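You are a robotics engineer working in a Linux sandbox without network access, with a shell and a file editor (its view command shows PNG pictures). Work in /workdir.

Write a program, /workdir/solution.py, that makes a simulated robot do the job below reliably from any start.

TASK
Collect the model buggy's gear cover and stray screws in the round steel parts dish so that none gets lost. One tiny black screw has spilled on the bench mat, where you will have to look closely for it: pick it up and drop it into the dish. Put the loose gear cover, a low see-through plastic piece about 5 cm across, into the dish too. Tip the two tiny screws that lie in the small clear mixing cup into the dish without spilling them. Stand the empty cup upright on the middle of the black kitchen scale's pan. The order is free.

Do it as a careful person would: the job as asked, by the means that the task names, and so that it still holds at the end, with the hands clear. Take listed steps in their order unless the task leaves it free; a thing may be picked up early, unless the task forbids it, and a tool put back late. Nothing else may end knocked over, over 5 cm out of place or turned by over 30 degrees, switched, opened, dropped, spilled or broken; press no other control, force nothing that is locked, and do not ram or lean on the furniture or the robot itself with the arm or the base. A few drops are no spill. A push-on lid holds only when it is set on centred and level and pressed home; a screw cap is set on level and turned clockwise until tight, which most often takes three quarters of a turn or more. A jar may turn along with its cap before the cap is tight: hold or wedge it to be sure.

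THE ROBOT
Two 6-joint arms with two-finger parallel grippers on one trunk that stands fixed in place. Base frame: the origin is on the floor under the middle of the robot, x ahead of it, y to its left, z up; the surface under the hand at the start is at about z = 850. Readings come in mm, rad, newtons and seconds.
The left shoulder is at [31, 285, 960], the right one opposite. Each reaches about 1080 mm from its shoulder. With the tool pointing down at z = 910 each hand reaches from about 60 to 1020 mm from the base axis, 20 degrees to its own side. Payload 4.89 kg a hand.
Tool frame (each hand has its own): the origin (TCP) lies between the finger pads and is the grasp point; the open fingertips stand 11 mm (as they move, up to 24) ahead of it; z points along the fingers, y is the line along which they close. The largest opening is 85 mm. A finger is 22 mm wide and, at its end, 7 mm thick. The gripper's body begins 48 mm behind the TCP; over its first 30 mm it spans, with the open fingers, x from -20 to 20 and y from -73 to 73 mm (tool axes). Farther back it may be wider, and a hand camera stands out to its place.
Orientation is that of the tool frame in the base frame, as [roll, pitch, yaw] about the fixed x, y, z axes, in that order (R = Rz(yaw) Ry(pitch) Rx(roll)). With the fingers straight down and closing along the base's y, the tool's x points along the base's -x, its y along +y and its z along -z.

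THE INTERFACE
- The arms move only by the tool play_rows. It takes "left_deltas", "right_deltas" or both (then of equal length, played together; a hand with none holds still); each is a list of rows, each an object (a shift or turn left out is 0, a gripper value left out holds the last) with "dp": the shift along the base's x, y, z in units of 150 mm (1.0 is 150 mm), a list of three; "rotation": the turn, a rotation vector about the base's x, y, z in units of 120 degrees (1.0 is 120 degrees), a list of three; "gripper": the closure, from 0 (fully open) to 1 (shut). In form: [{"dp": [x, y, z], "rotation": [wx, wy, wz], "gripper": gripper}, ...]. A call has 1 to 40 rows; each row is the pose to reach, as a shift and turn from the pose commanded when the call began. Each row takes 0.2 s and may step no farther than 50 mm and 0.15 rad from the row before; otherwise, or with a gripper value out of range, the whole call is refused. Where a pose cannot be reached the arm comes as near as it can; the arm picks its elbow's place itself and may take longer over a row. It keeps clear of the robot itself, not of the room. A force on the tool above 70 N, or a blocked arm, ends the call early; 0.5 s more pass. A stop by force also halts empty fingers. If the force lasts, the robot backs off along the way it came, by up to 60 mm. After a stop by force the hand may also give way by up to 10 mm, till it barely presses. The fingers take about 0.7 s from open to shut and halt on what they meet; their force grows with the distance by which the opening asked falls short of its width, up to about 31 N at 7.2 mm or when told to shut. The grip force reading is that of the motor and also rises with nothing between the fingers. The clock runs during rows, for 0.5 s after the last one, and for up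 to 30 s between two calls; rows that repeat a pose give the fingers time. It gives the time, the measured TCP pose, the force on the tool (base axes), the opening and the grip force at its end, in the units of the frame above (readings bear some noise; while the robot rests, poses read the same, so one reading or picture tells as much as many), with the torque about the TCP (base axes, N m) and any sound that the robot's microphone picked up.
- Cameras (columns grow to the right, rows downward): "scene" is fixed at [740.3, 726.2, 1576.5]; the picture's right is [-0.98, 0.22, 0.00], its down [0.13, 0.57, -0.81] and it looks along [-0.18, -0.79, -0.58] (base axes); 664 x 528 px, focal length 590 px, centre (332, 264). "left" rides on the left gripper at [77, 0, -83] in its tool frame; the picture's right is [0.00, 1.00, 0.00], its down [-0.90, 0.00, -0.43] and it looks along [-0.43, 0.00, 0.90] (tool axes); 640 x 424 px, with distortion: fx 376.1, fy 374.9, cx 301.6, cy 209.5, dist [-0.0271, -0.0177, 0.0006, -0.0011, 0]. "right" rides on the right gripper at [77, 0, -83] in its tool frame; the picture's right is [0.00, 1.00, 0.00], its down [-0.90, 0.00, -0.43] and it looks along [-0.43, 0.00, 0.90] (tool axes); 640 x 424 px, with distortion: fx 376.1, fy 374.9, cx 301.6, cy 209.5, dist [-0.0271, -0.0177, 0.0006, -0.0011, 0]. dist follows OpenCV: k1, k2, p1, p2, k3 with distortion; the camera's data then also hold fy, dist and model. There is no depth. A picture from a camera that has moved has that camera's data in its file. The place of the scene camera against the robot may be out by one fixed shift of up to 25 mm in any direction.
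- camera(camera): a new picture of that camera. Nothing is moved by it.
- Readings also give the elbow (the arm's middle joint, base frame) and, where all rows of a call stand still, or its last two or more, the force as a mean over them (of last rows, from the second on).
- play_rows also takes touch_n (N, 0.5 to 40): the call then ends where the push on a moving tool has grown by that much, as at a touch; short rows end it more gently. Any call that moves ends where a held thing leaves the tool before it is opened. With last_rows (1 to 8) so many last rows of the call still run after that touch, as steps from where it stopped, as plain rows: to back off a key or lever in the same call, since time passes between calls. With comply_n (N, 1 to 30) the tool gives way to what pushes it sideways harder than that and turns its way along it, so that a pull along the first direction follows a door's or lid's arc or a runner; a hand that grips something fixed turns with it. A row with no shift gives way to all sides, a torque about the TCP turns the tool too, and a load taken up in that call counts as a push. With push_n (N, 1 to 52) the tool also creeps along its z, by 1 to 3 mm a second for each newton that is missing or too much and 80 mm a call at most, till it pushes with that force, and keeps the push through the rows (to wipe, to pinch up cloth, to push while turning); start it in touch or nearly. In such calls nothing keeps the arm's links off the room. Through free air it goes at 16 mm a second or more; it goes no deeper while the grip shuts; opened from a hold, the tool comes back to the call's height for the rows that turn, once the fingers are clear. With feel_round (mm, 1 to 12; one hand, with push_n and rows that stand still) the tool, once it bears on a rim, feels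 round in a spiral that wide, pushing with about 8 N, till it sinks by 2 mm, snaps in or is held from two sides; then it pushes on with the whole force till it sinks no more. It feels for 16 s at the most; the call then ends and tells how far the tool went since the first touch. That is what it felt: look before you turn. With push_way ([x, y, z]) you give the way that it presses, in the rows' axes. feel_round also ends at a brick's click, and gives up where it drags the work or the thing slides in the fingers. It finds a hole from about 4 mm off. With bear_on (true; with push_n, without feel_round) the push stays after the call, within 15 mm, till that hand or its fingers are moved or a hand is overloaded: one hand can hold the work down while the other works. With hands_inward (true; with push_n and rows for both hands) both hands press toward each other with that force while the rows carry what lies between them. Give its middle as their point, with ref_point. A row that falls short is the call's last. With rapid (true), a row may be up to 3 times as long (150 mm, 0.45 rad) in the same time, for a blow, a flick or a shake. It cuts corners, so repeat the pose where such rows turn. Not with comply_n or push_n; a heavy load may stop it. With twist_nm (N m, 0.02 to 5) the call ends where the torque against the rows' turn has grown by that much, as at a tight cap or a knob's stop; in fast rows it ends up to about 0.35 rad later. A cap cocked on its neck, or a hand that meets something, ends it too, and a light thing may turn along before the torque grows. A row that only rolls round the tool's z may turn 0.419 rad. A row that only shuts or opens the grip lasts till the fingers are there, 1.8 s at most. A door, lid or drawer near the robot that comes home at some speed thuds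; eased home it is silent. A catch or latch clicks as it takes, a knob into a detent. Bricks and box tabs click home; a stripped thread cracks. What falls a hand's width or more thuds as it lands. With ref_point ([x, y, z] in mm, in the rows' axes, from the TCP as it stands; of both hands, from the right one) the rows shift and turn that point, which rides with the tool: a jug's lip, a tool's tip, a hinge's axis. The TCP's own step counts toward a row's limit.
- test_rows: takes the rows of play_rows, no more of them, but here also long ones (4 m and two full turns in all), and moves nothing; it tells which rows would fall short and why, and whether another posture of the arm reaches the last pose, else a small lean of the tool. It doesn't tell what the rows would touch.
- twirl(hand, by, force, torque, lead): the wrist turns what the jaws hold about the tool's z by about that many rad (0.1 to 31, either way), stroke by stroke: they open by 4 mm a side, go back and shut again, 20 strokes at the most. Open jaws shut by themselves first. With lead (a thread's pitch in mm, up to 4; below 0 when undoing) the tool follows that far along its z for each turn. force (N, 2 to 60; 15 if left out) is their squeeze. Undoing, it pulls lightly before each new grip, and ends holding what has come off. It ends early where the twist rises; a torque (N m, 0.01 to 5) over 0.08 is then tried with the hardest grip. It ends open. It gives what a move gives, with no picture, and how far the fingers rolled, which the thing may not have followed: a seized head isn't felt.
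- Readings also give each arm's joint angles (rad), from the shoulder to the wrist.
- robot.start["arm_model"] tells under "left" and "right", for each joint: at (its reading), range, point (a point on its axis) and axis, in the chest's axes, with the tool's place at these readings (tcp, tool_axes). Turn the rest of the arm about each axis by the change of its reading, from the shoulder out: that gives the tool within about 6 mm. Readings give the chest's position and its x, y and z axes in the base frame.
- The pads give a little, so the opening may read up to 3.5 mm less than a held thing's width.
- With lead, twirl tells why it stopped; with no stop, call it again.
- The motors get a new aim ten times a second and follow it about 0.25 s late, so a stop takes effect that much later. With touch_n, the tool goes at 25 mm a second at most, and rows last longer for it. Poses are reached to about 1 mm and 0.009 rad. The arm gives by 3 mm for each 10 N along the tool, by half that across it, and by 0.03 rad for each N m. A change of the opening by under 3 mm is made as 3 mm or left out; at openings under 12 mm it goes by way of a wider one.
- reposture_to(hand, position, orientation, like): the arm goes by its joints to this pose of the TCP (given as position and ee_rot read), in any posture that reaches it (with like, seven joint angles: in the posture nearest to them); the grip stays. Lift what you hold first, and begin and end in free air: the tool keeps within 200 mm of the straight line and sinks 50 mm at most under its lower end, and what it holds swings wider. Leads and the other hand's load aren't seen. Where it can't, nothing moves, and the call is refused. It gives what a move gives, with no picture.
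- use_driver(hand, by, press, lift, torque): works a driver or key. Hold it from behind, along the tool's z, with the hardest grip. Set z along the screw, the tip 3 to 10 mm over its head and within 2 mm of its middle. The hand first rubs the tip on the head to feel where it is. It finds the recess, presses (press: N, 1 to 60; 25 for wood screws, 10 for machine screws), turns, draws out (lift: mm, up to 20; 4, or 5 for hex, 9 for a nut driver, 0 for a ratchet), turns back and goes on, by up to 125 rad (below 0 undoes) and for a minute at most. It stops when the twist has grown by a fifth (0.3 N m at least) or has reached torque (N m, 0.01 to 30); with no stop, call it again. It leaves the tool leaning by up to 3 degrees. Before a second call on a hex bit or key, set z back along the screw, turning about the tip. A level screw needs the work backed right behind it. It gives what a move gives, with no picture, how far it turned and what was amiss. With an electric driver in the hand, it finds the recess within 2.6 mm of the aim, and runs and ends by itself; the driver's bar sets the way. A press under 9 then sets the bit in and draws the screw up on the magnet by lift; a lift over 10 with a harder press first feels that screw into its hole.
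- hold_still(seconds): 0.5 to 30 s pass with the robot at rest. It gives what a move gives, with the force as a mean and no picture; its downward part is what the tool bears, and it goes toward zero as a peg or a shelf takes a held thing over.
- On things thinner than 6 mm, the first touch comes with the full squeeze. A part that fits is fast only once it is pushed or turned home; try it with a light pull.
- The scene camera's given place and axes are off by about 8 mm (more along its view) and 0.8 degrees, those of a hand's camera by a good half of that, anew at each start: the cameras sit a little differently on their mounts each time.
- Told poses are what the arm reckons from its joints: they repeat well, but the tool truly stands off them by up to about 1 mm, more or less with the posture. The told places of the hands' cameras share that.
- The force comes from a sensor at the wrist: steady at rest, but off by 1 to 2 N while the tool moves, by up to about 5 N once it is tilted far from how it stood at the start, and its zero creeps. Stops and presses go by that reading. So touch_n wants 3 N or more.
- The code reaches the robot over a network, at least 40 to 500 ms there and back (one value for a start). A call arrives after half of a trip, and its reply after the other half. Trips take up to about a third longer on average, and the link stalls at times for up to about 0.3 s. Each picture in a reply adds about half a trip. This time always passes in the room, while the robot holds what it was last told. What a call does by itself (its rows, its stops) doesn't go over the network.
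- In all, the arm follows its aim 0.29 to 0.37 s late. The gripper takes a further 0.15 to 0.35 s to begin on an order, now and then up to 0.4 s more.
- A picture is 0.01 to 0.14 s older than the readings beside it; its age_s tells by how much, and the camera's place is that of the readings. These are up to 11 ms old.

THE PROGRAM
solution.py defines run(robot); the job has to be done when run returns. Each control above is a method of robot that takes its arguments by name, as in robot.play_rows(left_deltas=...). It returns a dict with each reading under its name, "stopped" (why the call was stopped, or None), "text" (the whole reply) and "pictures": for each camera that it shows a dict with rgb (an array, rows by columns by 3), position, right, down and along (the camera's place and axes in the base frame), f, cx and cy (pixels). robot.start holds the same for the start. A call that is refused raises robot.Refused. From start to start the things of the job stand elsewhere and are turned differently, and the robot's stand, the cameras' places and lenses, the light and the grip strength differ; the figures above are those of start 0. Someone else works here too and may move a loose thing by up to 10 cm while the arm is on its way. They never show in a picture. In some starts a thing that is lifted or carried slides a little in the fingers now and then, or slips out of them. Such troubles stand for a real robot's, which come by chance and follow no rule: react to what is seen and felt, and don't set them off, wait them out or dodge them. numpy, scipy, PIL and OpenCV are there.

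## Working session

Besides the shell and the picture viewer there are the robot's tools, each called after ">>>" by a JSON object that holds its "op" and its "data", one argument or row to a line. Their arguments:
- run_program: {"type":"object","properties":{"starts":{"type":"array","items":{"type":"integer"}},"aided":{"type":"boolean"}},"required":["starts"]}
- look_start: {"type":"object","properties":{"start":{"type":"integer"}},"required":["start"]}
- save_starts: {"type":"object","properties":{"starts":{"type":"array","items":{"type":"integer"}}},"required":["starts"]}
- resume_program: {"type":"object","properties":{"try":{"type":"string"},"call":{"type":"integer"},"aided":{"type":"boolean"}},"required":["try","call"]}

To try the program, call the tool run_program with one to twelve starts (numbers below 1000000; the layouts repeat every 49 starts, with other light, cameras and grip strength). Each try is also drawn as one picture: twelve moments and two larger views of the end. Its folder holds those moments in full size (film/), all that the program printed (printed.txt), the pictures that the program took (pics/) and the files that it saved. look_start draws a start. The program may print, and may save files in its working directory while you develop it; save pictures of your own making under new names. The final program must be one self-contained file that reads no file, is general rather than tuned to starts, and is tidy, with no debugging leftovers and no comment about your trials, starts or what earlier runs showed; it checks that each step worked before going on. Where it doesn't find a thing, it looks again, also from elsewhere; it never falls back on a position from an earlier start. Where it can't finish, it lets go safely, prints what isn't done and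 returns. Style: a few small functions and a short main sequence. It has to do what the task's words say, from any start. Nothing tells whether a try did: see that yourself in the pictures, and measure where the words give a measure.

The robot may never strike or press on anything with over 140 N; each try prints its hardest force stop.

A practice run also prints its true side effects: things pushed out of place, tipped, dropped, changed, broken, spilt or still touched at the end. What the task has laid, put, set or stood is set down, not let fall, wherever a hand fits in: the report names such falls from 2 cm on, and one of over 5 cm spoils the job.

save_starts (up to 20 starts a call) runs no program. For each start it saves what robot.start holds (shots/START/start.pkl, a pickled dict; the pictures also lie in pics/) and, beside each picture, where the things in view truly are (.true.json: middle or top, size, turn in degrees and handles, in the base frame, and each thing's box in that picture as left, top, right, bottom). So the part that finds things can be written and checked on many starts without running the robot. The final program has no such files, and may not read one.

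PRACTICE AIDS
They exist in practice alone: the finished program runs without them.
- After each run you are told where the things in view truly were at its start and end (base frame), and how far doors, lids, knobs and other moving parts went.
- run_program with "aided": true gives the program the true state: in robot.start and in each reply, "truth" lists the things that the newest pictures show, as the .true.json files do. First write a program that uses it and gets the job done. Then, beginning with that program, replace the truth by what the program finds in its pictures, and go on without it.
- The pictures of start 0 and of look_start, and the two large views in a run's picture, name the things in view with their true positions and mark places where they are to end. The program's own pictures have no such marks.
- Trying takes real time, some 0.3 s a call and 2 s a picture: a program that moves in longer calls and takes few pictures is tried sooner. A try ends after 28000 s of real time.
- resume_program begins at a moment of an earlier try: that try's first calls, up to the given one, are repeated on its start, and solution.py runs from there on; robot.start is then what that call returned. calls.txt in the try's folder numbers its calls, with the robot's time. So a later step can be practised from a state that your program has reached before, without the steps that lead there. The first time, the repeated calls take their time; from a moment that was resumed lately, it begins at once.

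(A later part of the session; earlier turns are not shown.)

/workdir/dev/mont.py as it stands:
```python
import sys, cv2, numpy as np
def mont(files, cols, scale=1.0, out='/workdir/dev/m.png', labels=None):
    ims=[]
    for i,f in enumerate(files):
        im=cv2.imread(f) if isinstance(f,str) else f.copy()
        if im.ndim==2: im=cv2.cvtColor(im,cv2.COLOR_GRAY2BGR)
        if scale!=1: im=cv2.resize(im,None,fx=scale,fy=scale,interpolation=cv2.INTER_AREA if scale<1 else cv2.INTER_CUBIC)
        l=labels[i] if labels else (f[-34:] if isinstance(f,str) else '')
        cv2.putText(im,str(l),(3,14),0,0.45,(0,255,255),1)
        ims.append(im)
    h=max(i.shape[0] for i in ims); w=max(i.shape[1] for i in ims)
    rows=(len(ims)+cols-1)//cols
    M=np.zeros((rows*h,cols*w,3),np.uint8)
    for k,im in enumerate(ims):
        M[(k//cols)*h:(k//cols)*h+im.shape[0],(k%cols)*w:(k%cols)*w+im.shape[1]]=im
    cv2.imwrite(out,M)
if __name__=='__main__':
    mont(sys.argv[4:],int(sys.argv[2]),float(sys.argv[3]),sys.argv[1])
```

View /workdir/runs/044_start40/film.png

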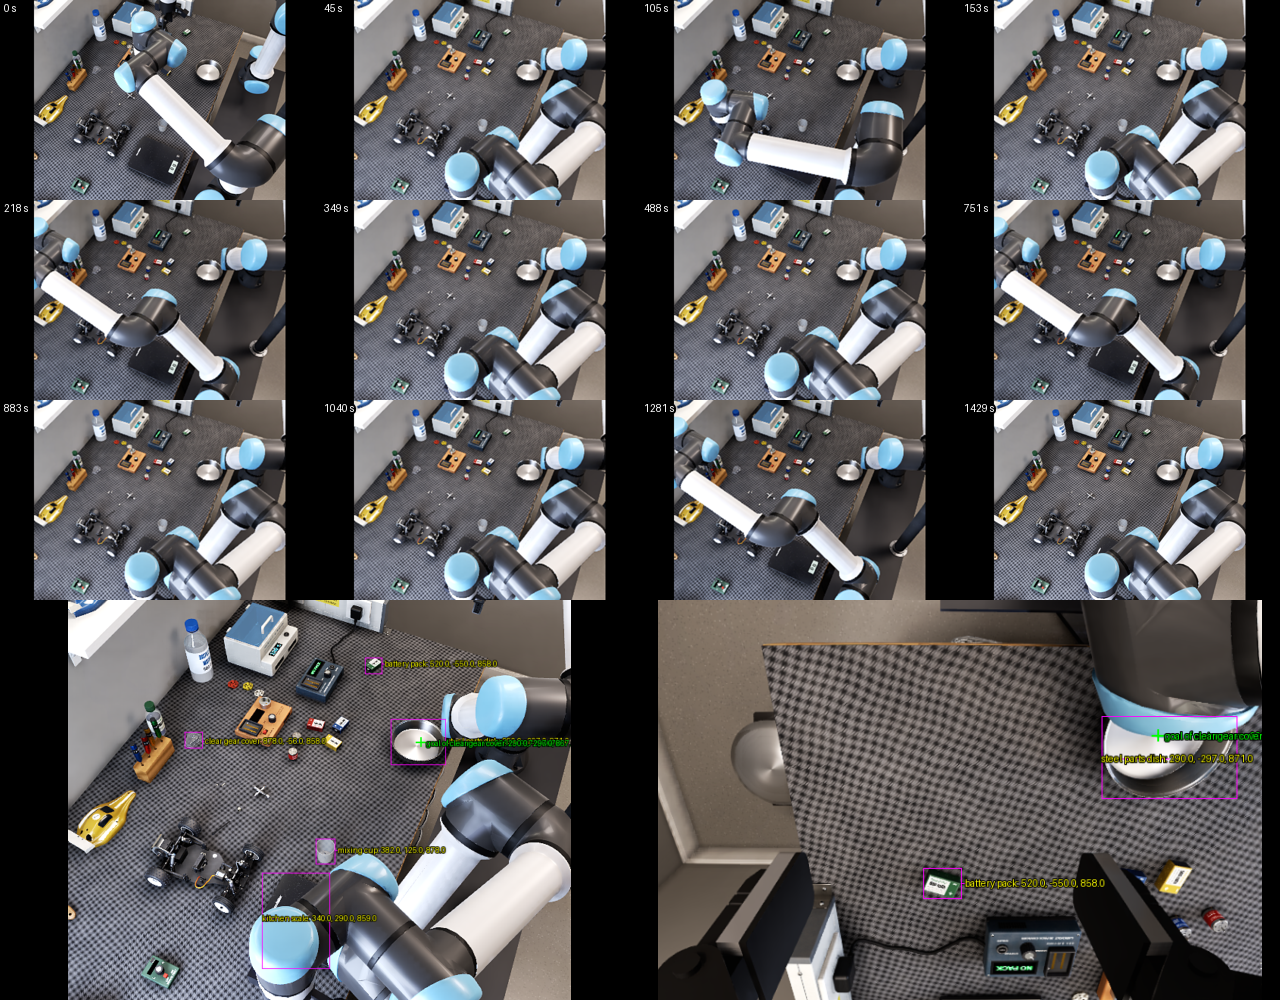

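```bash
cd /workdir && sed -n 330,640p solution.py
```

```text
def screw_lie(views, near):
    """The [x, y] of a screw's head and the angle of its shank, from its outline against the weave."""
    points, patch, fits = grid(near, 48, 0.25), grid((0, 0), 5, 0.25), []
    marks = [np.minimum(np.abs(oddness(view, points)[0]), 14) * (distance(points, near) < 7) for view in views]
    slant = np.mean([(near - eye[:2]) / (eye[2] - MAT) for eye, _ in (view.frame() for view in views)], 0)
    for angle in np.radians(range(0, 360, 10)):
        shape = oval(3.6, 4.4, angle, patch + unit(angle)) | box(4, 2.2, angle, patch - unit(angle))
        scores = [over(mark, shape) for mark in marks]
        middle = np.mean([points.reshape(-1, 2)[score.argmax()] for score in scores], 0) - slant
        fits.append((sum(score.max() for score in scores), np.r_[middle - 0.8 * unit(angle), angle]))
    return max(fits, key=lambda fit: fit[0])[1]


def screws_on_floor(view, centre, radius, height, least):
    """Round dark spots on the light floor of the dish or the cup."""
    points = grid(centre, radius + 8, 0.5)
    grey = view.flat(points, height)[0].mean(2)
    xx, yy, xy = (2.8 ** 2 * ndi.gaussian_filter(grey, 2.8, order) for order in ((2, 0), (0, 2), (1, 1)))
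    hollow = (xx + yy) / 2 - np.hypot((xx - yy) / 2, xy)
    return peaks(hollow * (distance(points, centre) < radius), points, least, 11)


def outline(body, eye, height, bands):
    """The bands inside and outside the outline of a resting body, as an eye sees it on a level plane."""
    shade = eye[:2] + (body[:, :2] - eye[:2]) * (eye[2] - height) / (eye[2] - body[:, 2:] + body[:, 2].min())
    hull = cv2.convexHull(np.round(8 * (shade[:, ::-1] + 56)).astype(np.int32))
    inside = cv2.fillConvexPoly(np.zeros((113, 113), np.uint8), hull, 1, shift=3) > 0
    return inside & ~ndi.binary_erosion(inside, None, bands[0]), ~inside & ndi.binary_dilation(inside, None, bands[1])


def best_lie(views, near, radius, floor, circles, lies, bands, darken=1):
    """The score, [x, y, angle] and tilt at which a light body, spanned by circles (x, radius, z), best fits the views."""
    hull = np.array([[x + r * np.cos(t), r * np.sin(t), z] for x, r, z in circles for t in np.arange(0, 6.3, 0.2)])
    points, height, fits = grid(near, radius + 55, 1), 0.44 * np.ptp(hull[:, 2]), []
    flats = [view.flat(points, floor + height) for view in views]
    greys = [np.where(seen, ndi.minimum_filter(rgb.mean(2), darken), np.median(rgb[seen])) for rgb, seen in flats]
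    for angle, tilt in lies:
        body = Rot.from_euler('yz', [tilt, angle]).apply(hull)
        regions = [outline(body, view.frame()[0] - [*near[:2], MAT + floor], height, bands) for view in views]
        score = np.mean([over(grey, inner) - over(grey, outer) for grey, (inner, outer) in zip(greys, regions)], 0)
        score[distance(points, near) > radius] = -1
        fits.append((score.max(), np.r_[points.reshape(-1, 2)[score.argmax()], angle], tilt))
    return max(fits, key=lambda fit: fit[0])


def cup_lie(views, near, floor):
    """The best of the cup's fits on its foot, on its mouth and on its side, each followed up from a point."""
    def fit(lies, place=near):
        for radius in (55, 25, 14):
            score, place, tilt = best_lie(views, place, radius, floor, [(0, 17, -27.5), (0, 22.5, 27.5)], lies, (3, 3))
        return score, place, tilt

    kinds = [(0, 0)], [(0, np.pi)], [(angle, LYING) for angle in np.radians(range(0, 360, 10))]
    return max(map(fit, kinds), key=lambda lie: lie[0])


def cover_lie(view, near):
    """The [x, y] of the cover's widest place and the angle toward its narrow end."""
    circles = [(0, 19.5, 0), (0, 17.5, 11), (21.5, 12, 0), (21.5, 9.5, 11)]
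    return best_lie([view], near, 21, 0, circles, [(angle, 0) for angle in np.radians(range(0, 360, 10))], (30, 12), 3)[1]


def cover_in_dish(view, dish):
    """Whether the dish's smooth floor shows more fine edges than a few screws can make."""
    points = grid(dish, 64, 0.5)
    grey = view.flat(points, DISH_FLOOR + 4)[0].mean(2)
    edges = blur(np.abs(blur(grey, 1) - blur(grey, 2)), 1) > 0.01
    return edges[distance(points, dish) < 52].mean() > 0.06


# ---------------------------------------------------------------- moving

class Hand:
    def __init__(self, robot, name, side, places):
        self.robot, self.name, self.side, self.places = robot, name, side, places
        self.base, self.mount = np.array([60.0, 420.0 * side]), np.zeros(6)
        self.load = self.taken_at = None
        self.read(robot.start)

    def read(self, reply):
        self.axes = Rot.from_euler('xyz', reply[self.name + '_ee_rot']).as_matrix()
        heading = np.arctan2(-self.axes[0, 1], self.axes[1, 1])
        lean = np.arctan2(self.axes[:2, 2] @ unit(heading), -self.axes[2, 2])
        self.pose = np.r_[reply[self.name + '_position'], heading, lean]
        self.opening = reply[self.name + '_grip_width']

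    @property
    def bulk(self):
        return self.load.bulk if self.load else 0

    def look(self):
        picture = self.robot.camera(camera=self.name)['pictures'][self.name]
        return View(picture, self.mount, self.opening, self.bulk)

    def outward(self, point):
        return np.arctan2(point[1] - self.base[1], point[0] - self.base[0])

    def reaches(self, pose):
        """Whether upper arm and forearm span the way from the shoulder to the wrist."""
        z = tool_axes(*pose[3:])[:, 2]
        wrist = pose[:3] - 242 * z
        radius = max(distance(wrist, self.base), 128)
        tilt = np.arctan2(z[:2] @ unit(self.outward(wrist) + self.side * np.arcsin(127 / radius)), -z[2])
        return np.hypot(np.sqrt(radius ** 2 - 127 ** 2) - 100 * np.cos(tilt), wrist[2] - 960 - 100 * np.sin(tilt)) < 813

    def leaned(self, pose):
        """The pose with as much more lean outward as the arm needs to reach it."""
        pose = np.array(pose, float)
        while not self.reaches(pose) and pose[4] < 0.7:
            turn = pose[3] - self.outward(pose)
            pose[3:] += (-0.04 * np.sign(turn), 0) if abs(turn) > 0.9 else (0, 0.02)
        return pose

    def row(self, pose):
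        rotation = Rot.from_matrix(tool_axes(*pose[3:]) @ self.axes.T).as_rotvec()
        return {'dp': list((pose - self.pose)[:3] / 150), 'rotation': list(rotation / np.radians(120))}

    def play(self, rows, **limits):
        """Play rows and tell whether they ended at a touch; any other stop is a mishap."""
        try:
            reply = self.robot.play_rows(**{self.name + '_deltas': rows}, **limits)
        except self.robot.Refused as refusal:
            raise Mishap(f'a move was refused: {refusal}') from None
        self.read(reply)
        stop = reply['stopped'] or ''
        if self.load and ('left the tool' in stop or self.opening < self.load.tight + 1):
            raise Mishap(f'the {self.unload()} slipped out of the fingers')
        if stop and 'as was asked' not in stop:
            raise Mishap(stop)
        return bool(stop)

    def move(self, *way, step=40, turn=0.12, **limits):
        """Go along straight lines through poses; True if a touch ended the move."""
        for slack in (0.2, 3, 3, 3, 4):
            if all(np.linalg.norm((pose - self.pose) * [1, 1, 1, 50, 50]) < slack for pose in way):
                return False
            poses = subdivide([self.pose, *way], step, turn)
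            rows = [self.row(pose) for pose in poses[:38]]
            if self.play(rows + rows[-1:], **limits):
                return True
            way = poses[38:] or poses[-1:]
        raise Mishap('the arm cannot reach its place')

    def unload(self):
        """Take the load to lie under the fingers from now on, and give its name."""
        grip, self.load = self.load, None
        self.places[grip.name] = np.r_[(self.pose[:3] + self.axes @ grip.point)[:2], 0]
        return grip.name

    def set_opening(self, opening):
        self.play([{'gripper': 1 - opening / OPEN}] * 4)


class Bench:
    """The two hands, and what is known of the things on the bench."""

    def __init__(self, robot):
        self.places, self.grabs = Places(), Counter()
        self.hands = [Hand(robot, 'left', 1, self.places), Hand(robot, 'right', -1, self.places)]
        self.surveys, self.tops = [], np.zeros(CHART.shape[:2])
        self.possible = {name: np.ones(CHART.shape[:2], bool) for name in THINGS}
        self.screws, self.poured = [], False

    def survey(self):
        """Picture the whole bench from above with both hands, and map it."""
        views = []
        for hand in self.hands:
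            self.park()
            for x, y, z, heading in SURVEY:
                hand.move(hand.leaned([x, y * hand.side, z, heading * hand.side, 0]))
                views.append(hand.look())
            calibrate(views[-len(SURVEY):])
        self.surveys.append(views)
        self.tops = skyline(views)
        kept = {'cup': self.places['cup']} if self.floor('cup') else {}
        self.places.clear()
        self.places.update(kept)
        for name in THINGS:
            if name in kept or self.sight(name, views):
                self.tops[self.footprint(name, 14)] = 0
            else:  # places that were ruled out get another chance
                self.possible[name][:] = True

    def sight(self, name, views, near=(0, 0), radius=np.inf):
        """Note where the views show a thing, apart from the others; False if they don't show it."""
        allowed = self.possible[name] & (distance(CHART, near) < radius)
        if name in ('cup', 'cover'):
            allowed &= (self.tops != NO_BENCH) & (self.tops < 200)
            for other in self.places.keys() - {name, 'screw'}:
                allowed &= ~self.footprint(other, 10)
        place = find(name, views, allowed)
        if place is not None:
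            self.places[name] = place
        return place is not None

    def near(self, name, other, margin=0):
        """Whether a thing is thought to lie on another one, or within a margin of it."""
        return {name, other} <= self.places.keys() and chart_value(self.footprint(other, margin), self.places[name][None])[0]

    def floor(self, name):
        return PAN_HEIGHT if self.near(name, 'scale') else 0

    def footprint(self, name, margin=0):
        place = self.places[name]
        if name == 'scale':
            return box(220 + 2 * margin, 170 + 2 * margin, place[2], CHART - place[:2])
        return distance(CHART, place) < margin + {'dish': 76, 'cup': 23, 'cover': 26}[name]

    def heights(self, spread, without=()):
        """The height of all that stands on the mat, widened by a spread."""
        tops = self.tops.copy()
        for name, top in (('scale', PAN_HEIGHT + 3), ('cover', 20), ('dish', DISH_RIM), ('cup', CUP_HEIGHT + self.floor('cup'))):
            if name in self.places and name not in without:
                tops[self.footprint(name)] = top
        return MAT + cv2.dilate(tops, ring(0, spread, grid((0, 0), spread, CELL)).astype(np.uint8))

    def hand_for(self, *points):
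        """The hand that is nearer to the points; the other one is parked."""
        hand = min(self.hands, key=lambda h: max(distance(p, h.base) for p in points))
        self.park(but=hand)
        return hand

    def park(self, but=None):
        for hand in self.hands:
            home = np.array([260, 540 * hand.side, 1200, 0, 0], float)
            if hand is not but and distance(hand.pose, home) > 10:
                self.hover(hand, home)

    def hover(self, hand, goal):
        """Go across to the goal or to a point above it, clear of all things; a load stays low."""
        heights, hull = self.heights(16), gripper_hull(hand.opening)
        via = [self.detour(hand.pose, goal)] if hand.load and distance(hand.pose, goal) > 150 else []
        way = np.array([hand.pose, *subdivide([hand.pose, *via, goal], 10, 0.04)])
        safe = np.array([pose[2] - clearance(pose, hull, heights) + 20 + hand.bulk / 3 for pose in way])
        if hand.load:
            way[:, 2] = np.maximum(ndi.maximum_filter(safe, 9), min(hand.pose[2], goal[2]))
        else:
            way[:, 2] = np.maximum(safe.max(), way[:, 2])
        if way[0, 2] > hand.pose[2] + 5:
            hand.move(hand.leaned(way[0]))
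        hand.move(*map(hand.leaned, way[::-3][::-1]))

    def detour(self, start, goal):
        """A pose to carry a thing by, so that it stays over bare mat as far as it can."""
        cluttered, middle = (self.heights(24) > MAT).astype(float), (start + goal) / 2
        points, parts = grid(middle[:2], 150, 25).reshape(-1, 2), np.linspace(0, 1, 40)[:, None, None]
        cost = sum(distance(points, end) * (1 + 5 * chart_value(cluttered, end[:2] + parts * (points - end[:2])).mean(0))
                   for end in (start, goal))
        return np.r_[points[np.argmin(cost)], middle[2:]]

    def look_at(self, hand, point, reach, turn=0.0):
        """Picture a point of the mat from about `reach` mm above, or from higher where things stand."""
        heights, heading = self.heights(16), hand.outward(point) + turn
        slant = 0.16 if hand.bulk > 20 else 0.25
        eye = CAMERA + np.array([-np.sin(slant), 0, np.cos(slant)]) * np.arange(reach, 500, 20)[:, None]
        poses = [aimed(hand, np.r_[point[:2], MAT], tool_point, heading) for tool_point in eye]
        clear = [p for p in poses if hand.reaches(p) and clearance(p, gripper_hull(hand.opening), heights) > 12 + hand.bulk / 2]
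        if not clear:
            raise Missing('there is no room to look from')
        self.hover(hand, clear[0])
        hand.move(clear[0])
        return hand.look()

    def locate(self, hand, name, turn=0.0):
        """Look at a thing from close by until it is seen where it was thought to be; else rule that place out."""
        reach, aims = THINGS[name][2:]
        with suppress(Missing):
            for side in turn + np.array([0, 0.3, -0.3, 0.15, -0.15]):
                thought = self.places[name]
                views = [self.look_at(hand, thought[:2] + aim * unit(hand.outward(thought) + side), reach, side) for aim in aims]
                if not self.sight(name, views, thought, 130):
                    self.search(hand, name, thought)
                elif distance(self.places[name], thought) < 9:
                    return views[-1]
        self.possible[name] &= ~self.footprint(name, 15)
        raise Missing(f'the {name} is not seen where it was thought to be')

    def search(self, hand, name, near):
        """Look for a thing from higher up and from three sides of a point."""
        aims = [near[:2] + 70 * unit(hand.outward(near) + side) for side in (-1.6, np.pi, 1.6)]
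        if not self.sight(name, [self.look_at(hand, aim, 340) for aim in aims], near, 220):
            raise Missing(f'the {name} is not where it was looked for')


def clearance(pose, hull, heights):
    points = pose[:3] + hull @ tool_axes(*pose[3:]).T
    return np.min(points[:, 2] - chart_value(heights, points))


def aimed(hand, point, tool_point, heading, lean=0.0):
    """The pose with the least lean that brings a point of the tool to a point of the room."""
    while True:
        pose = np.r_[point - tool_axes(heading, lean) @ tool_point, heading, lean]
        if hand.reaches(pose) or lean > 0.7:
            return pose
        lean += 0.01


def grip_plans(bench, hand, grip, place, floor=0, lean=0.0):
    """The poses in which a hand can hold a thing at a place, each with a cost for want of room, lean and skew."""
    without = [grip.name, 'dish'] if floor == DISH_FLOOR else [grip.name]
    maps = [bench.heights(spread, without) for spread in (4, 10, 18, 28)]
    point = np.r_[place[:2], MAT + floor + grip.height]
    for turn in np.radians(range(-90, 91, 10)):
        pose = aimed(hand, point, grip.point, hand.outward(place) + turn, lean)
        if grip is COVER:  # leaning pads reach below the top of its low wall only near their corner
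            pose = aimed(hand, point + np.sin(pose[4]) * np.r_[13 * unit(pose[3]), 11.5], grip.point, *pose[3:])
        if grip is SCREW:  # leaning pads come down to the mat only near their corner; level ones do all along
            pose[:3] += tool_axes(*pose[3:])[:, 0] * np.clip(0.2 / max(pose[4], 1e-3) - 1.5, 0, grip.point[0])
```

```bash
cd /workdir && sed -n 640,940p solution.py
```

```text
            pose[:3] += tool_axes(*pose[3:])[:, 0] * np.clip(0.2 / max(pose[4], 1e-3) - 1.5, 0, grip.point[0])
        room = [clearance(pose, gripper_hull(grip.wide), heights) - 8 * (grip is CUP) for heights in maps]
        skew = np.interp(np.arcsin(abs(np.sin(pose[3] - place[2]))), np.linspace(0, np.pi / 2, 7), grip.skew_costs)
        if hand.reaches(pose):
            yield -np.minimum(room, 0).sum() + grip.lean_cost * pose[4] + skew + 4 * abs(turn), pose


def grip_pose(bench, hand, grip, place, floor=0, lean=0.0):
    plans = list(grip_plans(bench, hand, grip, place, floor, lean))
    if not plans:
        raise Mishap(f'the {grip.name} is out of reach')
    return min(plans, key=lambda plan: plan[0])[1]


def hand_to_fetch(bench, grip, place):
    """The hand that can best take a thing from a place to the dish; the other one is parked."""
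    def cost(hand):
        way = max(distance(point, hand.base) for point in (place, bench.places['dish']))
        return way / 10 + min((plan[0] for plan in grip_plans(bench, hand, grip, place)), default=np.inf)

    hand = min(bench.hands, key=cost)
    bench.park(but=hand)
    return hand


def pick_up(bench, hand, grip, pose):
    bench.grabs[grip.name] += 1
    bench.hover(hand, pose)
    hand.set_opening(grip.wide)
    if hand.move(pose + (8 if grip is SCREW else 0) * UP, step=5, touch_n=4):
        raise Mishap(f'the fingers met something on their way to the {grip.name}')
    if grip is SCREW:
        hand.move(pose - 6 * UP, step=1.5, touch_n=3)
        hand.move(hand.pose - 2 * UP)
    hand.set_opening(grip.tight)
    if not grip.widths[0] < hand.opening < grip.widths[1]:
        raise Mishap(f'the fingers have no sound hold of the {grip.name}')
    hand.load, hand.taken_at = grip, hand.pose
    bench.places.pop(grip.name, None)
    if grip is not SCREW:  # from now on, look-alikes that have stood on the bench all along are ruled out
        bench.possible[grip.name] &= bench.tops < 12
    hand.move(hand.leaned(hand.pose + 7 * UP), step=1.5)


def set_down(bench, hand, pose):
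    """Lower what the hand holds until it rests, let go and rise."""
    bench.hover(hand, pose)
    if hand.move(pose + 18 * UP, step=5, touch_n=4):
        raise Mishap(f'the {hand.load.name} met something on its way down')
    hand.move(pose - 16 * UP, step=1.5, touch_n=3)
    let_go(hand)


def let_go(hand):
    if hand.load:
        hand.unload()
    hand.set_opening(min(hand.opening + 16, OPEN))
    hand.move(hand.leaned(hand.pose + 55 * UP), step=15)
    hand.set_opening(OPEN)


def recover(bench):
    """After a mishap: put back what is still held, and clear the hands."""
    for hand in bench.hands:
        if hand.load:
            with suppress(Mishap):
                set_down(bench, hand, hand.taken_at)
        if hand.opening < OPEN - 3:
            with suppress(Mishap):
                let_go(hand)


# ---------------------------------------------------------------- the steps

def count_screws(bench, wanted):
    """Whether the dish shows so many screws, seen from up to three sides."""
    hand = bench.hand_for(bench.places['dish'])
    for turn in (0, 0.9, -0.9):
        view = bench.look_at(hand, bench.places['dish'], 200, turn) if turn else bench.locate(hand, 'dish')
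        bench.screws = screws_on_floor(view, bench.places['dish'], 64, DISH_FLOOR + 2, 0.11)
        if len(bench.screws) >= wanted:
            return True
    return False


def screw_spots(bench):
    """Where to look closely: where a screw was left, else where the mat has changed or shows a speck."""
    if 'screw' in bench.places:
        yield bench.places['screw'][:2], FAINT
        return
    if len(bench.surveys) > 1:
        yield from ((spot, FAINT) for spot in screws_on_mat(bench.surveys[-1], FINE_CHART, 1.3, bench.surveys[0])[:5])
    yield from ((spot, CLEAR) for spot in screws_on_mat(bench.surveys[-1], FINE_CHART, 0.7)[:5 * len(bench.surveys)])


def seek_screw(bench, spot, least):
    """The lie of a screw that two close views agree on: a clear one, or right at the spot a fainter one."""
    def specks(near, reach, turn):
        views.append(bench.look_at(hand, near, reach, turn))
        points = grid(near, 128, 0.5)
        return screws_on_mat(views[-1:], points, np.where(distance(points, spot) < 10, least, CLEAR))

    hand, views = hand_to_fetch(bench, SCREW, np.r_[spot, 0]), []
    with suppress(Mishap):
        for speck in specks(spot, 180, 0)[:2]:
            for screw in specks(speck, 145, 0.3):
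                if distance(screw, speck) < 6:
                    return screw_lie([views[0], views[-1]], screw)


def fetch_screw(bench):
    """Find a screw on the mat and drop it into the dish from just above its floor; False if none is found."""
    for spot, least in screw_spots(bench):
        screw = seek_screw(bench, spot, least)
        if screw is not None:
            break
    else:
        return False
    bench.places['screw'] = screw
    hand = hand_to_fetch(bench, SCREW, screw)
    screw = screw_lie([bench.look_at(hand, screw, 140, turn) for turn in (0.6, -0.6)], screw[:2])
    pick_up(bench, hand, SCREW, grip_pose(bench, hand, SCREW, screw))
    bench.locate(hand, 'dish')
    dish = bench.places['dish']
    point = np.r_[dish[:2] + 22 * unit(hand.outward(dish)), MAT + DISH_FLOOR + 6]
    pose = aimed(hand, point, SCREW.point, hand.outward(dish))
    bench.hover(hand, pose)
    hand.move(pose, step=5, touch_n=4)
    let_go(hand)
    return True


def collect_screw(bench):
    if bench.near('screw', 'dish', 60) and count_screws(bench, 1):
        return
    if not fetch_screw(bench):
        raise Missing('the spilled screw was not found')
    if not count_screws(bench, 1):
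        raise Mishap('the spilled screw is not seen in the dish')


def find_pan(bench, hand):
    bench.locate(hand, 'scale')
    return np.r_[bench.places['scale'][:2] + PAN_AHEAD * pan_way(bench.places['scale'], bench.surveys[-1]), 0]


def cup_spots(bench, hand):
    """Where to look for the cup: where it was left, on the mat round there, and all over the scale."""
    if 'cup' in bench.places:
        left = bench.places['cup']
        yield left
        with suppress(Missing):
            bench.places['cup'] = left
            bench.search(hand, 'cup', left)
            yield bench.places['cup']
    scale = bench.places['scale']
    for along, across in product((-60, 0, 60), (-35, 35)):
        yield np.r_[scale[:2] + along * unit(scale[2]) + across * unit(scale[2] + np.pi / 2), 0]


def view_cup(bench, hand):
    """Look at the cup from two sides, note its place, and give its tilt and the views."""
    for spot in cup_spots(bench, hand):
        bench.places['cup'] = spot
        for _ in range(3):
            near = bench.places['cup']
            views = [bench.look_at(hand, near, 220, turn) for turn in (-0.4, 0.4)]
            score, bench.places['cup'], tilt = cup_lie(views, near, bench.floor('cup'))
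            clear, centred = score > (0.36 if bench.floor('cup') else 0.26), distance(near, bench.places['cup']) < 20
            if clear and centred:
                return tilt, views
            if not clear and (centred or tilt):  # a faint standing cup at the picture's side is worth another look
                break
    del bench.places['cup']
    raise Missing('the cup is not where it was left')


def turn_cup(bench, hand, tilt):
    """Give a fallen cup a quarter turn: from its mouth onto its side, or from its side onto its foot."""
    place, floor = bench.places['cup'], bench.floor('cup')
    if tilt > LYING:
        pick_up(bench, hand, FALLEN_CUP, grip_pose(bench, hand, FALLEN_CUP, place, floor + 7, CUP_LEAN))
        set_down(bench, hand, grip_pose(bench, hand, FALLEN_CUP, place, floor, CUP_LEAN + LYING - np.pi))
    else:
        heading = hand.outward(place) + np.arctan(np.tan(place[2] - hand.outward(place)))
        way, point = np.cos(heading - place[2]), np.r_[place[:2], MAT + floor + FALLEN_CUP.height]
        pick_up(bench, hand, FALLEN_CUP, aimed(hand, point, FALLEN_CUP.point, heading, way * (CUP_LEAN - LYING)))
        set_down(bench, hand, grip_pose(bench, hand, FALLEN_CUP, place, floor + 7, way * CUP_LEAN))


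def pour(bench, hand):
    """Bring the cup upright over the dish, tip it there with its lip low, and right it again."""
    dish, turn = bench.places['dish'], 1.2 * hand.side
    bench.hover(hand, np.r_[dish[:2], MAT, hand.outward(dish) + turn, CUP_LEAN])
    bench.locate(hand, 'dish', turn)
    dish = bench.places['dish']
    heading = hand.outward(dish) + hand.side * np.pi / 2
    pose = np.r_[dish[:2] - 15 * unit(heading), MAT + 76, heading, CUP_LEAN - POUR_TILT]
    above = np.r_[pose[:2], pose[2] + 40, heading, 0]
    bench.hover(hand, above)
    hand.move(above, np.r_[pose[:4], CUP_LEAN - np.pi / 2], step=20, turn=0.1)
    hand.move(pose, turn=0.05)
    hand.play([{}] * 6)
    bench.poured = True
    hand.move(above, np.r_[above[:4], CUP_LEAN])


def cup_is_done(bench, hand, pan):
    """Whether the cup stands empty on the middle of the pan; a fallen cup is turned up first."""
    tilt, views = view_cup(bench, hand)
    if tilt:
        turn_cup(bench, hand, tilt)
        raise Mishap('the cup had fallen over')
    if bench.floor('cup') and all(screws_on_floor(view, bench.places['cup'], 16, PAN_HEIGHT + 3, 0.05) for view in views):
        bench.poured = False
    return bench.poured and distance(bench.places['cup'], pan) < 12


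def empty_cup(bench):
    hand = bench.hand_for(bench.places['dish'])
    pan = find_pan(bench, hand)
    if not bench.grabs['cup']:
        bench.locate(hand, 'cup')
    elif cup_is_done(bench, hand, pan):
        return
    pick_up(bench, hand, CUP, grip_pose(bench, hand, CUP, bench.places['cup'], bench.floor('cup'), CUP_LEAN))
    if not bench.poured:
        pour(bench, hand)
    set_down(bench, hand, grip_pose(bench, hand, CUP, pan, PAN_HEIGHT, CUP_LEAN))
    if not cup_is_done(bench, hand, find_pan(bench, hand)):
        raise Mishap('the cup does not stand empty on the middle of the pan')


def check_pour(bench):
    if count_screws(bench, 3):
        return
    bench.survey()
    if fetch_screw(bench):
        raise Mishap('a screw lay on the mat')
    print(f'Only {len(bench.screws)} screws can be told apart in the dish, but none is seen on the mat.')


def holds_cover(bench):
    hand = bench.hand_for(bench.places['dish'])
    view = bench.locate(hand, 'dish')
    dish = bench.places['dish']
    return cover_in_dish(view, dish) or any(cover_in_dish(bench.look_at(hand, dish, 200, turn), dish) for turn in (0.9, -0.9))


def cover_spot(bench, along):
    """The place in the dish that is most clear of the screws, for a cover whose narrow end points along."""
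    def room(spot):
        return min([min(distance(spot, s) - 20, distance(spot + 21 * along, s) - 14) for s in bench.screws], default=0)

    return max((bench.places['dish'][:2] - 6 * along + 18 * unit(angle) for angle in np.radians(range(0, 360, 15))), key=room)


def collect_cover(bench):
    if bench.grabs['cover'] and bench.near('cover', 'dish', 60) and holds_cover(bench):
        return
    hand = hand_to_fetch(bench, COVER, bench.places['cover'])
    bench.places['cover'] = cover = cover_lie(bench.locate(hand, 'cover'), bench.places['cover'])
    lean = grip_pose(bench, hand, COVER, bench.places['dish'], DISH_FLOOR)[4]
    pick_up(bench, hand, COVER, grip_pose(bench, hand, COVER, cover, lean=lean))
    bench.locate(hand, 'dish')
    heading = hand.outward(bench.places['dish'])
    spot = cover_spot(bench, np.sign(np.cos(cover[2] - hand.taken_at[3])) * unit(heading))
    set_down(bench, hand, grip_pose(bench, hand, COVER, np.r_[spot, heading], DISH_FLOOR, hand.taken_at[4]))
    if not holds_cover(bench):
        raise Mishap('the cover is not seen in the dish')


def attempt(bench, step, tries=10):
    """Try a step until its own checks pass, with a new survey when something is missing or it keeps failing."""
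    unmapped = not bench.surveys
    for count in range(1, tries + 1):
        try:
            if unmapped:
                bench.survey()
                unmapped = False
            step(bench)
            return True
        except Mishap as mishap:
            print(f'{step.__name__}: {mishap}')
            unmapped |= isinstance(mishap, Missing) or count % 5 == 0
            recover(bench)
    return False


def run(robot):
    bench = Bench(robot)
    undone = [step for step in (collect_screw, empty_cup, check_pour, collect_cover) if not attempt(bench, step)]
    for step in dict.fromkeys(undone + [empty_cup]):  # what was in the way is gone now; the cup may have been moved
        if not attempt(bench, step):
            print(f'Not done: {step.__name__}.')
    with suppress(Mishap):
        bench.park()
```

View /workdir/runs/044_start45/film.png

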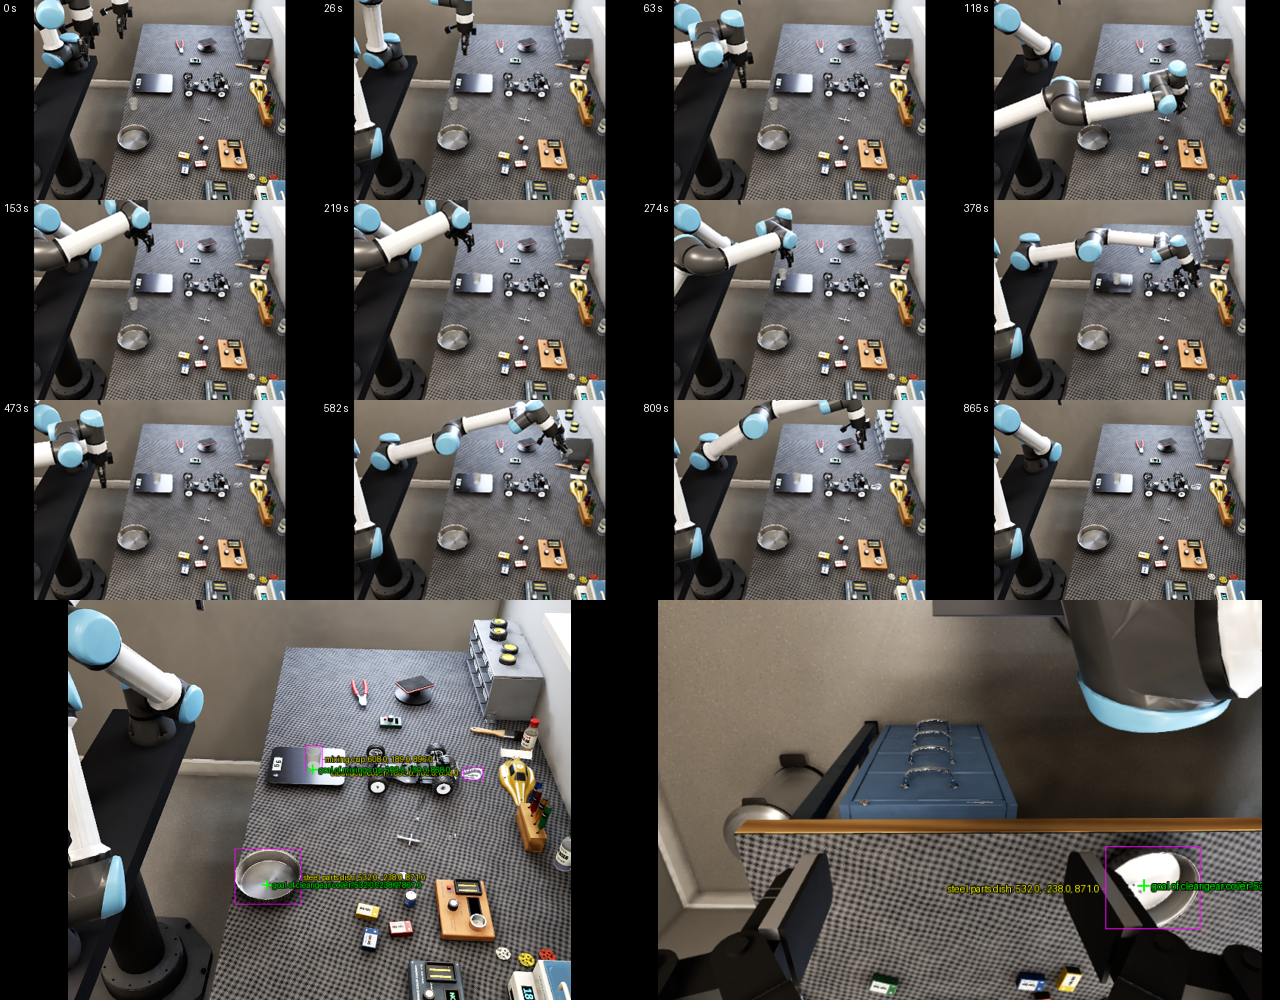

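```bash
cd /workdir && ls; ls dev | head -100; ls shots | tr '\n' ' '; echo; head -c 1500 runs/044_start45/calls.txt; echo; ls runs/044_start45 runs/044_start45/pics | head -30
```

```text
dev
pics
runs
shots
solution.py
start0
R.pkl
base.py
c_sum.py
collect.py
coverviews.pkl
cupcases.pkl
cv2.pkl
dishviews.pkl
e1.py
e2.py
e3.py
e4.py
e5.py
e6.py
e7.py
e8.py
e9.py
ed.py
endview.py
endzoom.py
far_sum.py
fix_007_start1.pkl
fix_007_start2.pkl
fix_007_start3.pkl
fix_007_start4.pkl
fix_007_start5.pkl
fix_007_start6.pkl
geo.py
harness.py
ld.py
m.png
m1.png
maps.pkl
mk.sh
mont.py
o1.txt
o2.txt
p3.py
p4.py
p_sum.py
per.py
prep.py
screwcases.pkl
screwrest.pkl
screwviews.pkl
show.py
sol.py
sol_023.py
sol_026.py
sol_042.py
sol_t.py
sol_v1.py
sum.sh
t1.py
t10.py
t11.py
t12.py
t13.py
t14.py
t15.py
t16.py
t17.py
t18.py
t19.py
t2.py
t20.py
t21.py
t22.py
t23.py
t24.py
t25.py
t26.py
t27.py
t28.py
t29.py
t3.py
t30.py
t31.py
t32.py
t33.py
t34.py
t4.py
t40.py
t41.py
t42.py
t43.py
t44.py
t45.py
t46.py
t47.py
t48.py
t49.py
t5.py
t50.py
t51.py
t52.py
t53.py
t54.py
t55.py
t56.py
0 1 10 11 12 13 14 15 16 17 18 19 2 3 4 5 6 7 8 9 
1 4.0 s play_rows
2 8.1 s play_rows
3 10.2 s play_rows
4 10.4 s camera
5 12.2 s play_rows
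6 12.3 s camera
7 14.2 s play_rows
8 14.3 s camera
9 16.2 s play_rows
10 16.3 s camera
11 18.8 s play_rows
12 18.9 s camera
13 20.8 s play_rows
14 20.9 s camera
15 22.8 s play_rows
16 22.9 s camera
17 24.4 s play_rows
18 24.5 s camera
19 26.2 s play_rows
20 26.3 s camera
21 27.8 s play_rows
22 27.9 s camera
23 29.5 s play_rows
24 29.6 s camera
25 31.7 s play_rows
26 31.8 s camera
27 38.5 s play_rows
28 40.7 s play_rows
29 40.8 s camera
30 42.7 s play_rows
31 42.8 s camera
32 44.9 s play_rows
33 45.0 s camera
34 46.9 s play_rows
35 47.0 s camera
36 49.6 s play_rows
37 49.8 s camera
38 51.7 s play_rows
39 51.8 s camera
40 53.5 s play_rows
41 53.6 s camera
42 55.1 s play_rows
43 55.2 s camera
44 56.9 s play_rows
45 57.0 s camera
46 58.5 s play_rows
47 58.6 s camera
48 60.3 s play_rows
49 60.4 s camera
50 62.7 s play_rows
51 62.8 s camera
52 97.8 s play_rows
53 99.0 s play_rows
54 99.2 s camera
55 101.3 s play_rows
56 102.5 s play_rows
57 102.6 s camera
58 105.6 s play_rows
59 106.8 s play_rows
60 106.9 s camera
61 110.3 s play_rows
62 111.5 s play_rows
63 111.6 s camera
64 115.5 s play_rows
65 118.0 s play_rows
66 119.6 s play_rows
67 122.1 s play_rows
68 123.3 s play_rows
69 125.3 s play_rows
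70 127.3 s play_rows
71 128.7 s play_rows
72 133.3 s play_rows
73 134.8 s play_rows
74 134.9 s camera
75 137.3 s play_rows
76 140.1 s play_rows
77 142.1 s play_rows
78 143.9 s play_rows
79 146.3 s pla
runs/044_start45:
calls.txt
film
film.png
pics
printed.txt
solution.py

runs/044_start45/pics:
000_left.json
000_left.png
000_right.json
000_right.png
000_scene.json
000_scene.png
005_left.json
005_left.png
007_left.json
007_left.png
010_left.json
010_left.png
012_left.json
012_left.png
014_left.json
014_left.png
017_left.json
017_left.png
019_left.json
019_left.png
021_left.json
```

```bash
cd /workdir && cat dev/endview.py; cat dev/mk.sh; grep -n "stopped\|blocked" runs/044_start40/calls.txt | head -5; sed -n 1,30p runs/044_start40/calls.txt | cut -c1-260
```

```text
# endview.py RUN start:dishx,dishy ...  -> last good pictures of the dish and the last picture (cup), from the run's own pics
import sys,glob,json,cv2,numpy as np
sys.path.insert(0,'/workdir/dev')
from mont import mont
run=sys.argv[1]; ims=[]; lab=[]
for a in sys.argv[2:]:
    s,xy=a.split(':'); d=np.array([*map(float,xy.split(',')),864])
    fs=sorted(f for f in glob.glob(f'/workdir/runs/{run}_start{s}/pics/*.json') if 'scene' not in f and 'true' not in f)
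    def crop(f,p,r,size):
        c=json.load(open(f)); A=np.array([c['right'],c['down'],c['along']]); q=A@(p-c['position'])
        u,v=q[0]/q[2]*c['f']+c['cx'],q[1]/q[2]*c['f']+c['cy']; R=r*c['f']/q[2]
        if q[2]<50 or q[2]>300 or abs(u-c['cx'])>70 or not 60<v<260: return None
        k=size/(2*R); return cv2.warpAffine(cv2.imread(f[:-4]+'png'),np.array([[k,0,size/2-k*u],[0,k,size/2-k*v]]),(size,size),flags=cv2.INTER_CUBIC)
    for f in fs[::-1]:
        im=crop(f,d,72,290)
        if im is not None: ims.append(im); lab.append(f'{s} {f[-14:-5]}'); break
    last=cv2.imread(fs[-1][:-4]+'png')[40:250,250:355]; ims[-1]=np.hstack([ims[-1],cv2.resize(last,(105,210)).__class__ and np.pad(last,((40,40),(0,0),(0,0)))])
mont(ims,3,1.0,labels=lab)
#!/bin/sh
cd /workdir; cat dev/sol.py dev/harness.py > solution.py; python3 -c "import ast;ast.parse(open('solution.py').read())" && echo built
1 4.2 s play_rows
2 8.3 s play_rows
3 10.6 s play_rows
4 10.8 s camera
5 13.0 s play_rows
6 13.2 s camera
7 15.2 s play_rows
8 15.5 s camera
9 17.5 s play_rows
10 17.7 s camera
11 20.0 s play_rows
12 26.4 s play_rows
13 27.6 s play_rows
14 29.9 s play_rows
15 30.1 s camera
16 32.1 s play_rows
17 32.3 s camera
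18 34.3 s play_rows
19 34.6 s camera
20 36.7 s play_rows
21 36.9 s camera
22 39.1 s play_rows
23 45.0 s play_rows
24 47.3 s play_rows
25 47.5 s camera
26 49.7 s play_rows
27 49.9 s camera
28 52.1 s play_rows
29 52.4 s camera
30 54.3 s play_rows
```

>>> {"op": "save_starts", "data": {
  "starts": [20,21,22,23,24,25,26,27,28,29,30,31,32,33,34,35,36,37,38,39]
}}

```text
shots/20: start.pkl, pics/000_scene.true.json, pics/000_right.true.json, pics/000_left.true.json
shots/21: start.pkl, pics/000_scene.true.json, pics/000_right.true.json, pics/000_left.true.json
shots/22: start.pkl, pics/000_scene.true.json, pics/000_right.true.json, pics/000_left.true.json
shots/23: start.pkl, pics/000_scene.true.json, pics/000_right.true.json, pics/000_left.true.json
shots/24: start.pkl, pics/000_scene.true.json, pics/000_right.true.json, pics/000_left.true.json
shots/25: start.pkl, pics/000_scene.true.json, pics/000_right.true.json, pics/000_left.true.json
shots/26: start.pkl, pics/000_scene.true.json, pics/000_right.true.json, pics/000_left.true.json
shots/27: start.pkl, pics/000_scene.true.json, pics/000_right.true.json, pics/000_left.true.json
shots/28: start.pkl, pics/000_scene.true.json, pics/000_right.true.json, pics/000_left.true.json
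shots/29: start.pkl, pics/000_scene.true.json, pics/000_right.true.json, pics/000_left.true.json
shots/30: start.pkl, pics/000_scene.true.json, pics/000_right.true.json, pics/000_left.true.json
shots/31: start.pkl, pics/000_scene.true.json, pics/000_right.true.json, pics/000_left.true.json
shots/32: start.pkl, pics/000_scene.true.json, pics/000_right.true.json, pics/000_left.true.json
shots/33: start.pkl, pics/000_scene.true.json, pics/000_right.true.json, pics/000_left.true.json
shots/34: start.pkl, pics/000_scene.true.json, pics/000_right.true.json, pics/000_left.true.json
shots/35: start.pkl, pics/000_scene.true.json, pics/000_right.true.json, pics/000_left.true.json
shots/36: start.pkl, pics/000_scene.true.json, pics/000_right.true.json, pics/000_left.true.json
shots/37: start.pkl, pics/000_scene.true.json, pics/000_right.true.json, pics/000_left.true.json
shots/38: start.pkl, pics/000_scene.true.json, pics/000_right.true.json, pics/000_left.true.json
shots/39: start.pkl, pics/000_scene.true.json, pics/000_right.true.json, pics/000_left.true.json
```

>>> {"op": "save_starts", "data": {
  "starts": [40,41,42,43,44,45,46,47,48]
}}

```text
shots/40: start.pkl, pics/000_scene.true.json, pics/000_right.true.json, pics/000_left.true.json
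shots/41: start.pkl, pics/000_scene.true.json, pics/000_right.true.json, pics/000_left.true.json
shots/42: start.pkl, pics/000_scene.true.json, pics/000_right.true.json, pics/000_left.true.json
shots/43: start.pkl, pics/000_scene.true.json, pics/000_right.true.json, pics/000_left.true.json
shots/44: start.pkl, pics/000_scene.true.json, pics/000_right.true.json, pics/000_left.true.json
shots/45: start.pkl, pics/000_scene.true.json, pics/000_right.true.json, pics/000_left.true.json
shots/46: start.pkl, pics/000_scene.true.json, pics/000_right.true.json, pics/000_left.true.json
shots/47: start.pkl, pics/000_scene.true.json, pics/000_right.true.json, pics/000_left.true.json
shots/48: start.pkl, pics/000_scene.true.json, pics/000_right.true.json, pics/000_left.true.json
```

```bash
cd /workdir && cat dev/harness.py; python3 dev/endview.py 044 39:460,-199 41:682,-94 42:542,-489 43:548,-353 44:482,-496 45:532,-238 46:589,-325 47:633,-201 48:585,-250
```

```text
# ======== development harness
import pickle as _pk, traceback as _tb, builtins as _bi
np.set_printoptions(precision=1, suppress=True, linewidth=200)
_LOG, _PICS, _T, _NOW = [], [], {}, [0.0]
_NAMES = {'dish': 'steel parts dish', 'cup': 'mixing cup', 'cover': 'clear gear cover', 'scale': 'kitchen scale', 'screw': 'motor screw'}
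def _log(*a): _LOG.append('%6.1f p%d ' % (_NOW[0], len(_PICS)) + ' '.join(str(x) for x in a))
def print(*a): _log('##', *a); _bi.print('%.0fs' % _NOW[0], *a)
def _err(name, p):
    t = _T.get(_NAMES[name]); return None if t is None or p is None else np.round(np.asarray(p[:2]) - t['centre'][:2], 1)
class _Robot:
    def __init__(s, r): s.r, s.start, s.Refused = r, r.start, r.Refused; s.note(r.start)
    def note(s, rep):
        for t in rep.get('truth') or []: _T[t['name']] = t
        _NOW[0] = rep.get('time_s', _NOW[0])
        if rep.get('stopped') and 'as was asked' not in rep['stopped']: _log('STOP', rep['stopped'], rep['left_position'], rep['right_position'])
        for k in rep:
            if 'sound' in k or 'heard' in k: _log('SOUND', rep[k])
        s.last = rep; return rep
    def __getattr__(s, n): return lambda **k: s.note(getattr(s.r, n)(**k))
def _wrap(owner, name, after):
    f = owner[name] if isinstance(owner, dict) else getattr(owner, name)
    def g(*a, **k):
        r = f(*a, **k); after(r, *a, **k); return r
    g.__name__ = name
    owner.__setitem__(name, g) if isinstance(owner, dict) else setattr(owner, name, g)
def _deg(p): return np.r_[p[:3], np.degrees(p[3:])].round()
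_G = globals()
_wrap(Hand, 'look', lambda v, h: _PICS.append(dict(pic=v.picture, mount=h.mount, opening=h.opening, bulk=h.bulk, hand=h.name, pose=h.pose, truth=h.robot.last.get('truth'))))
_wrap(Hand, 'move', lambda r, h, *w, **k: (r or np.linalg.norm(w[-1][:3]-h.pose[:3]) > 2) and _log('touch' if r else 'short', _deg(w[-1]), _deg(h.pose)))
_wrap(Hand, 'set_opening', lambda r, h, o: o < 40 and _log('grip', o, h.opening))
_wrap(_G, 'calibrate', lambda r, v: _log('mount', v[0].mount))
_wrap(_G, 'find', lambda r, n, v, al: _log('find', n, len(v), r, 'score %.2f' % max((s*al).max() for s, _ in THINGS[n][0](v)), 'err', _err(n, r)))
_TOP = [0]
_wrap(_G, 'peaks', lambda r, sc, p, l, a: _TOP.__setitem__(0, np.sort(sc[(sc == ndi.maximum_filter(sc, a))])[::-1][:3].round(3).tolist()))
_wrap(_G, 'screws_on_mat', lambda r, v, p, l, e=(): _log('specks', len(v), 'diff' if e else np.min(l), *r[:3], np.round(_TOP[0], 1), 'err', _err('screw', r[0] if r else None)))
_wrap(_G, 'screws_on_floor', lambda r, v, c, rad, h, l: _log('floor', rad, *[p - c[:2] for p in r], ['%.2f' % t for t in _TOP[0]]))
_wrap(_G, 'cup_lie', lambda r, v, p, f: _log('cup lie', 'floor', f, '%.2f' % r[0], r[1], round(np.degrees(r[2])), 'err', _err('cup', r[1]), 'true', {k: _T.get('mixing cup', {}).get(k) for k in ('tilt', 'yaw')}))
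_wrap(_G, 'cover_in_dish', lambda r, v, p: _log('cover in dish', r))
_wrap(_G, 'grip_pose', lambda r, b, h, n, p, *a, **k: _log('grip pose', n.name, h.name, _deg(r), 'turn', round(np.degrees(r[3]-h.outward(p))), [round(clearance(r, gripper_hull(n.wide), b.heights(s, without=[n.name]))) for s in (4, 10, 18, 28)]))
_wrap(Bench, 'detour', lambda r, b, s, g: _log('detour', s[:2], r[:2], g[:2]))
_run = run
def run(robot):
    try: _run(_Robot(robot))
    except Exception: _bi.print(_tb.format_exc())
    finally:
        _bi.print('end %.0fs %d pics' % (_NOW[0], len(_PICS)))
        open('log.txt', 'w').write('\n'.join(_LOG) + '\n'); _pk.dump(_PICS, open('views.pkl', 'wb'))
_wrap(_G, 'cover_lie', lambda r, v, p: _log('cover lie', r, 'err', _err('cover', r), 'angle err', 'clear gear cover' in _T and round((np.degrees(r[2]) - _T['clear gear cover']['yaw'] - 47 + 180) % 360 - 180)))
```

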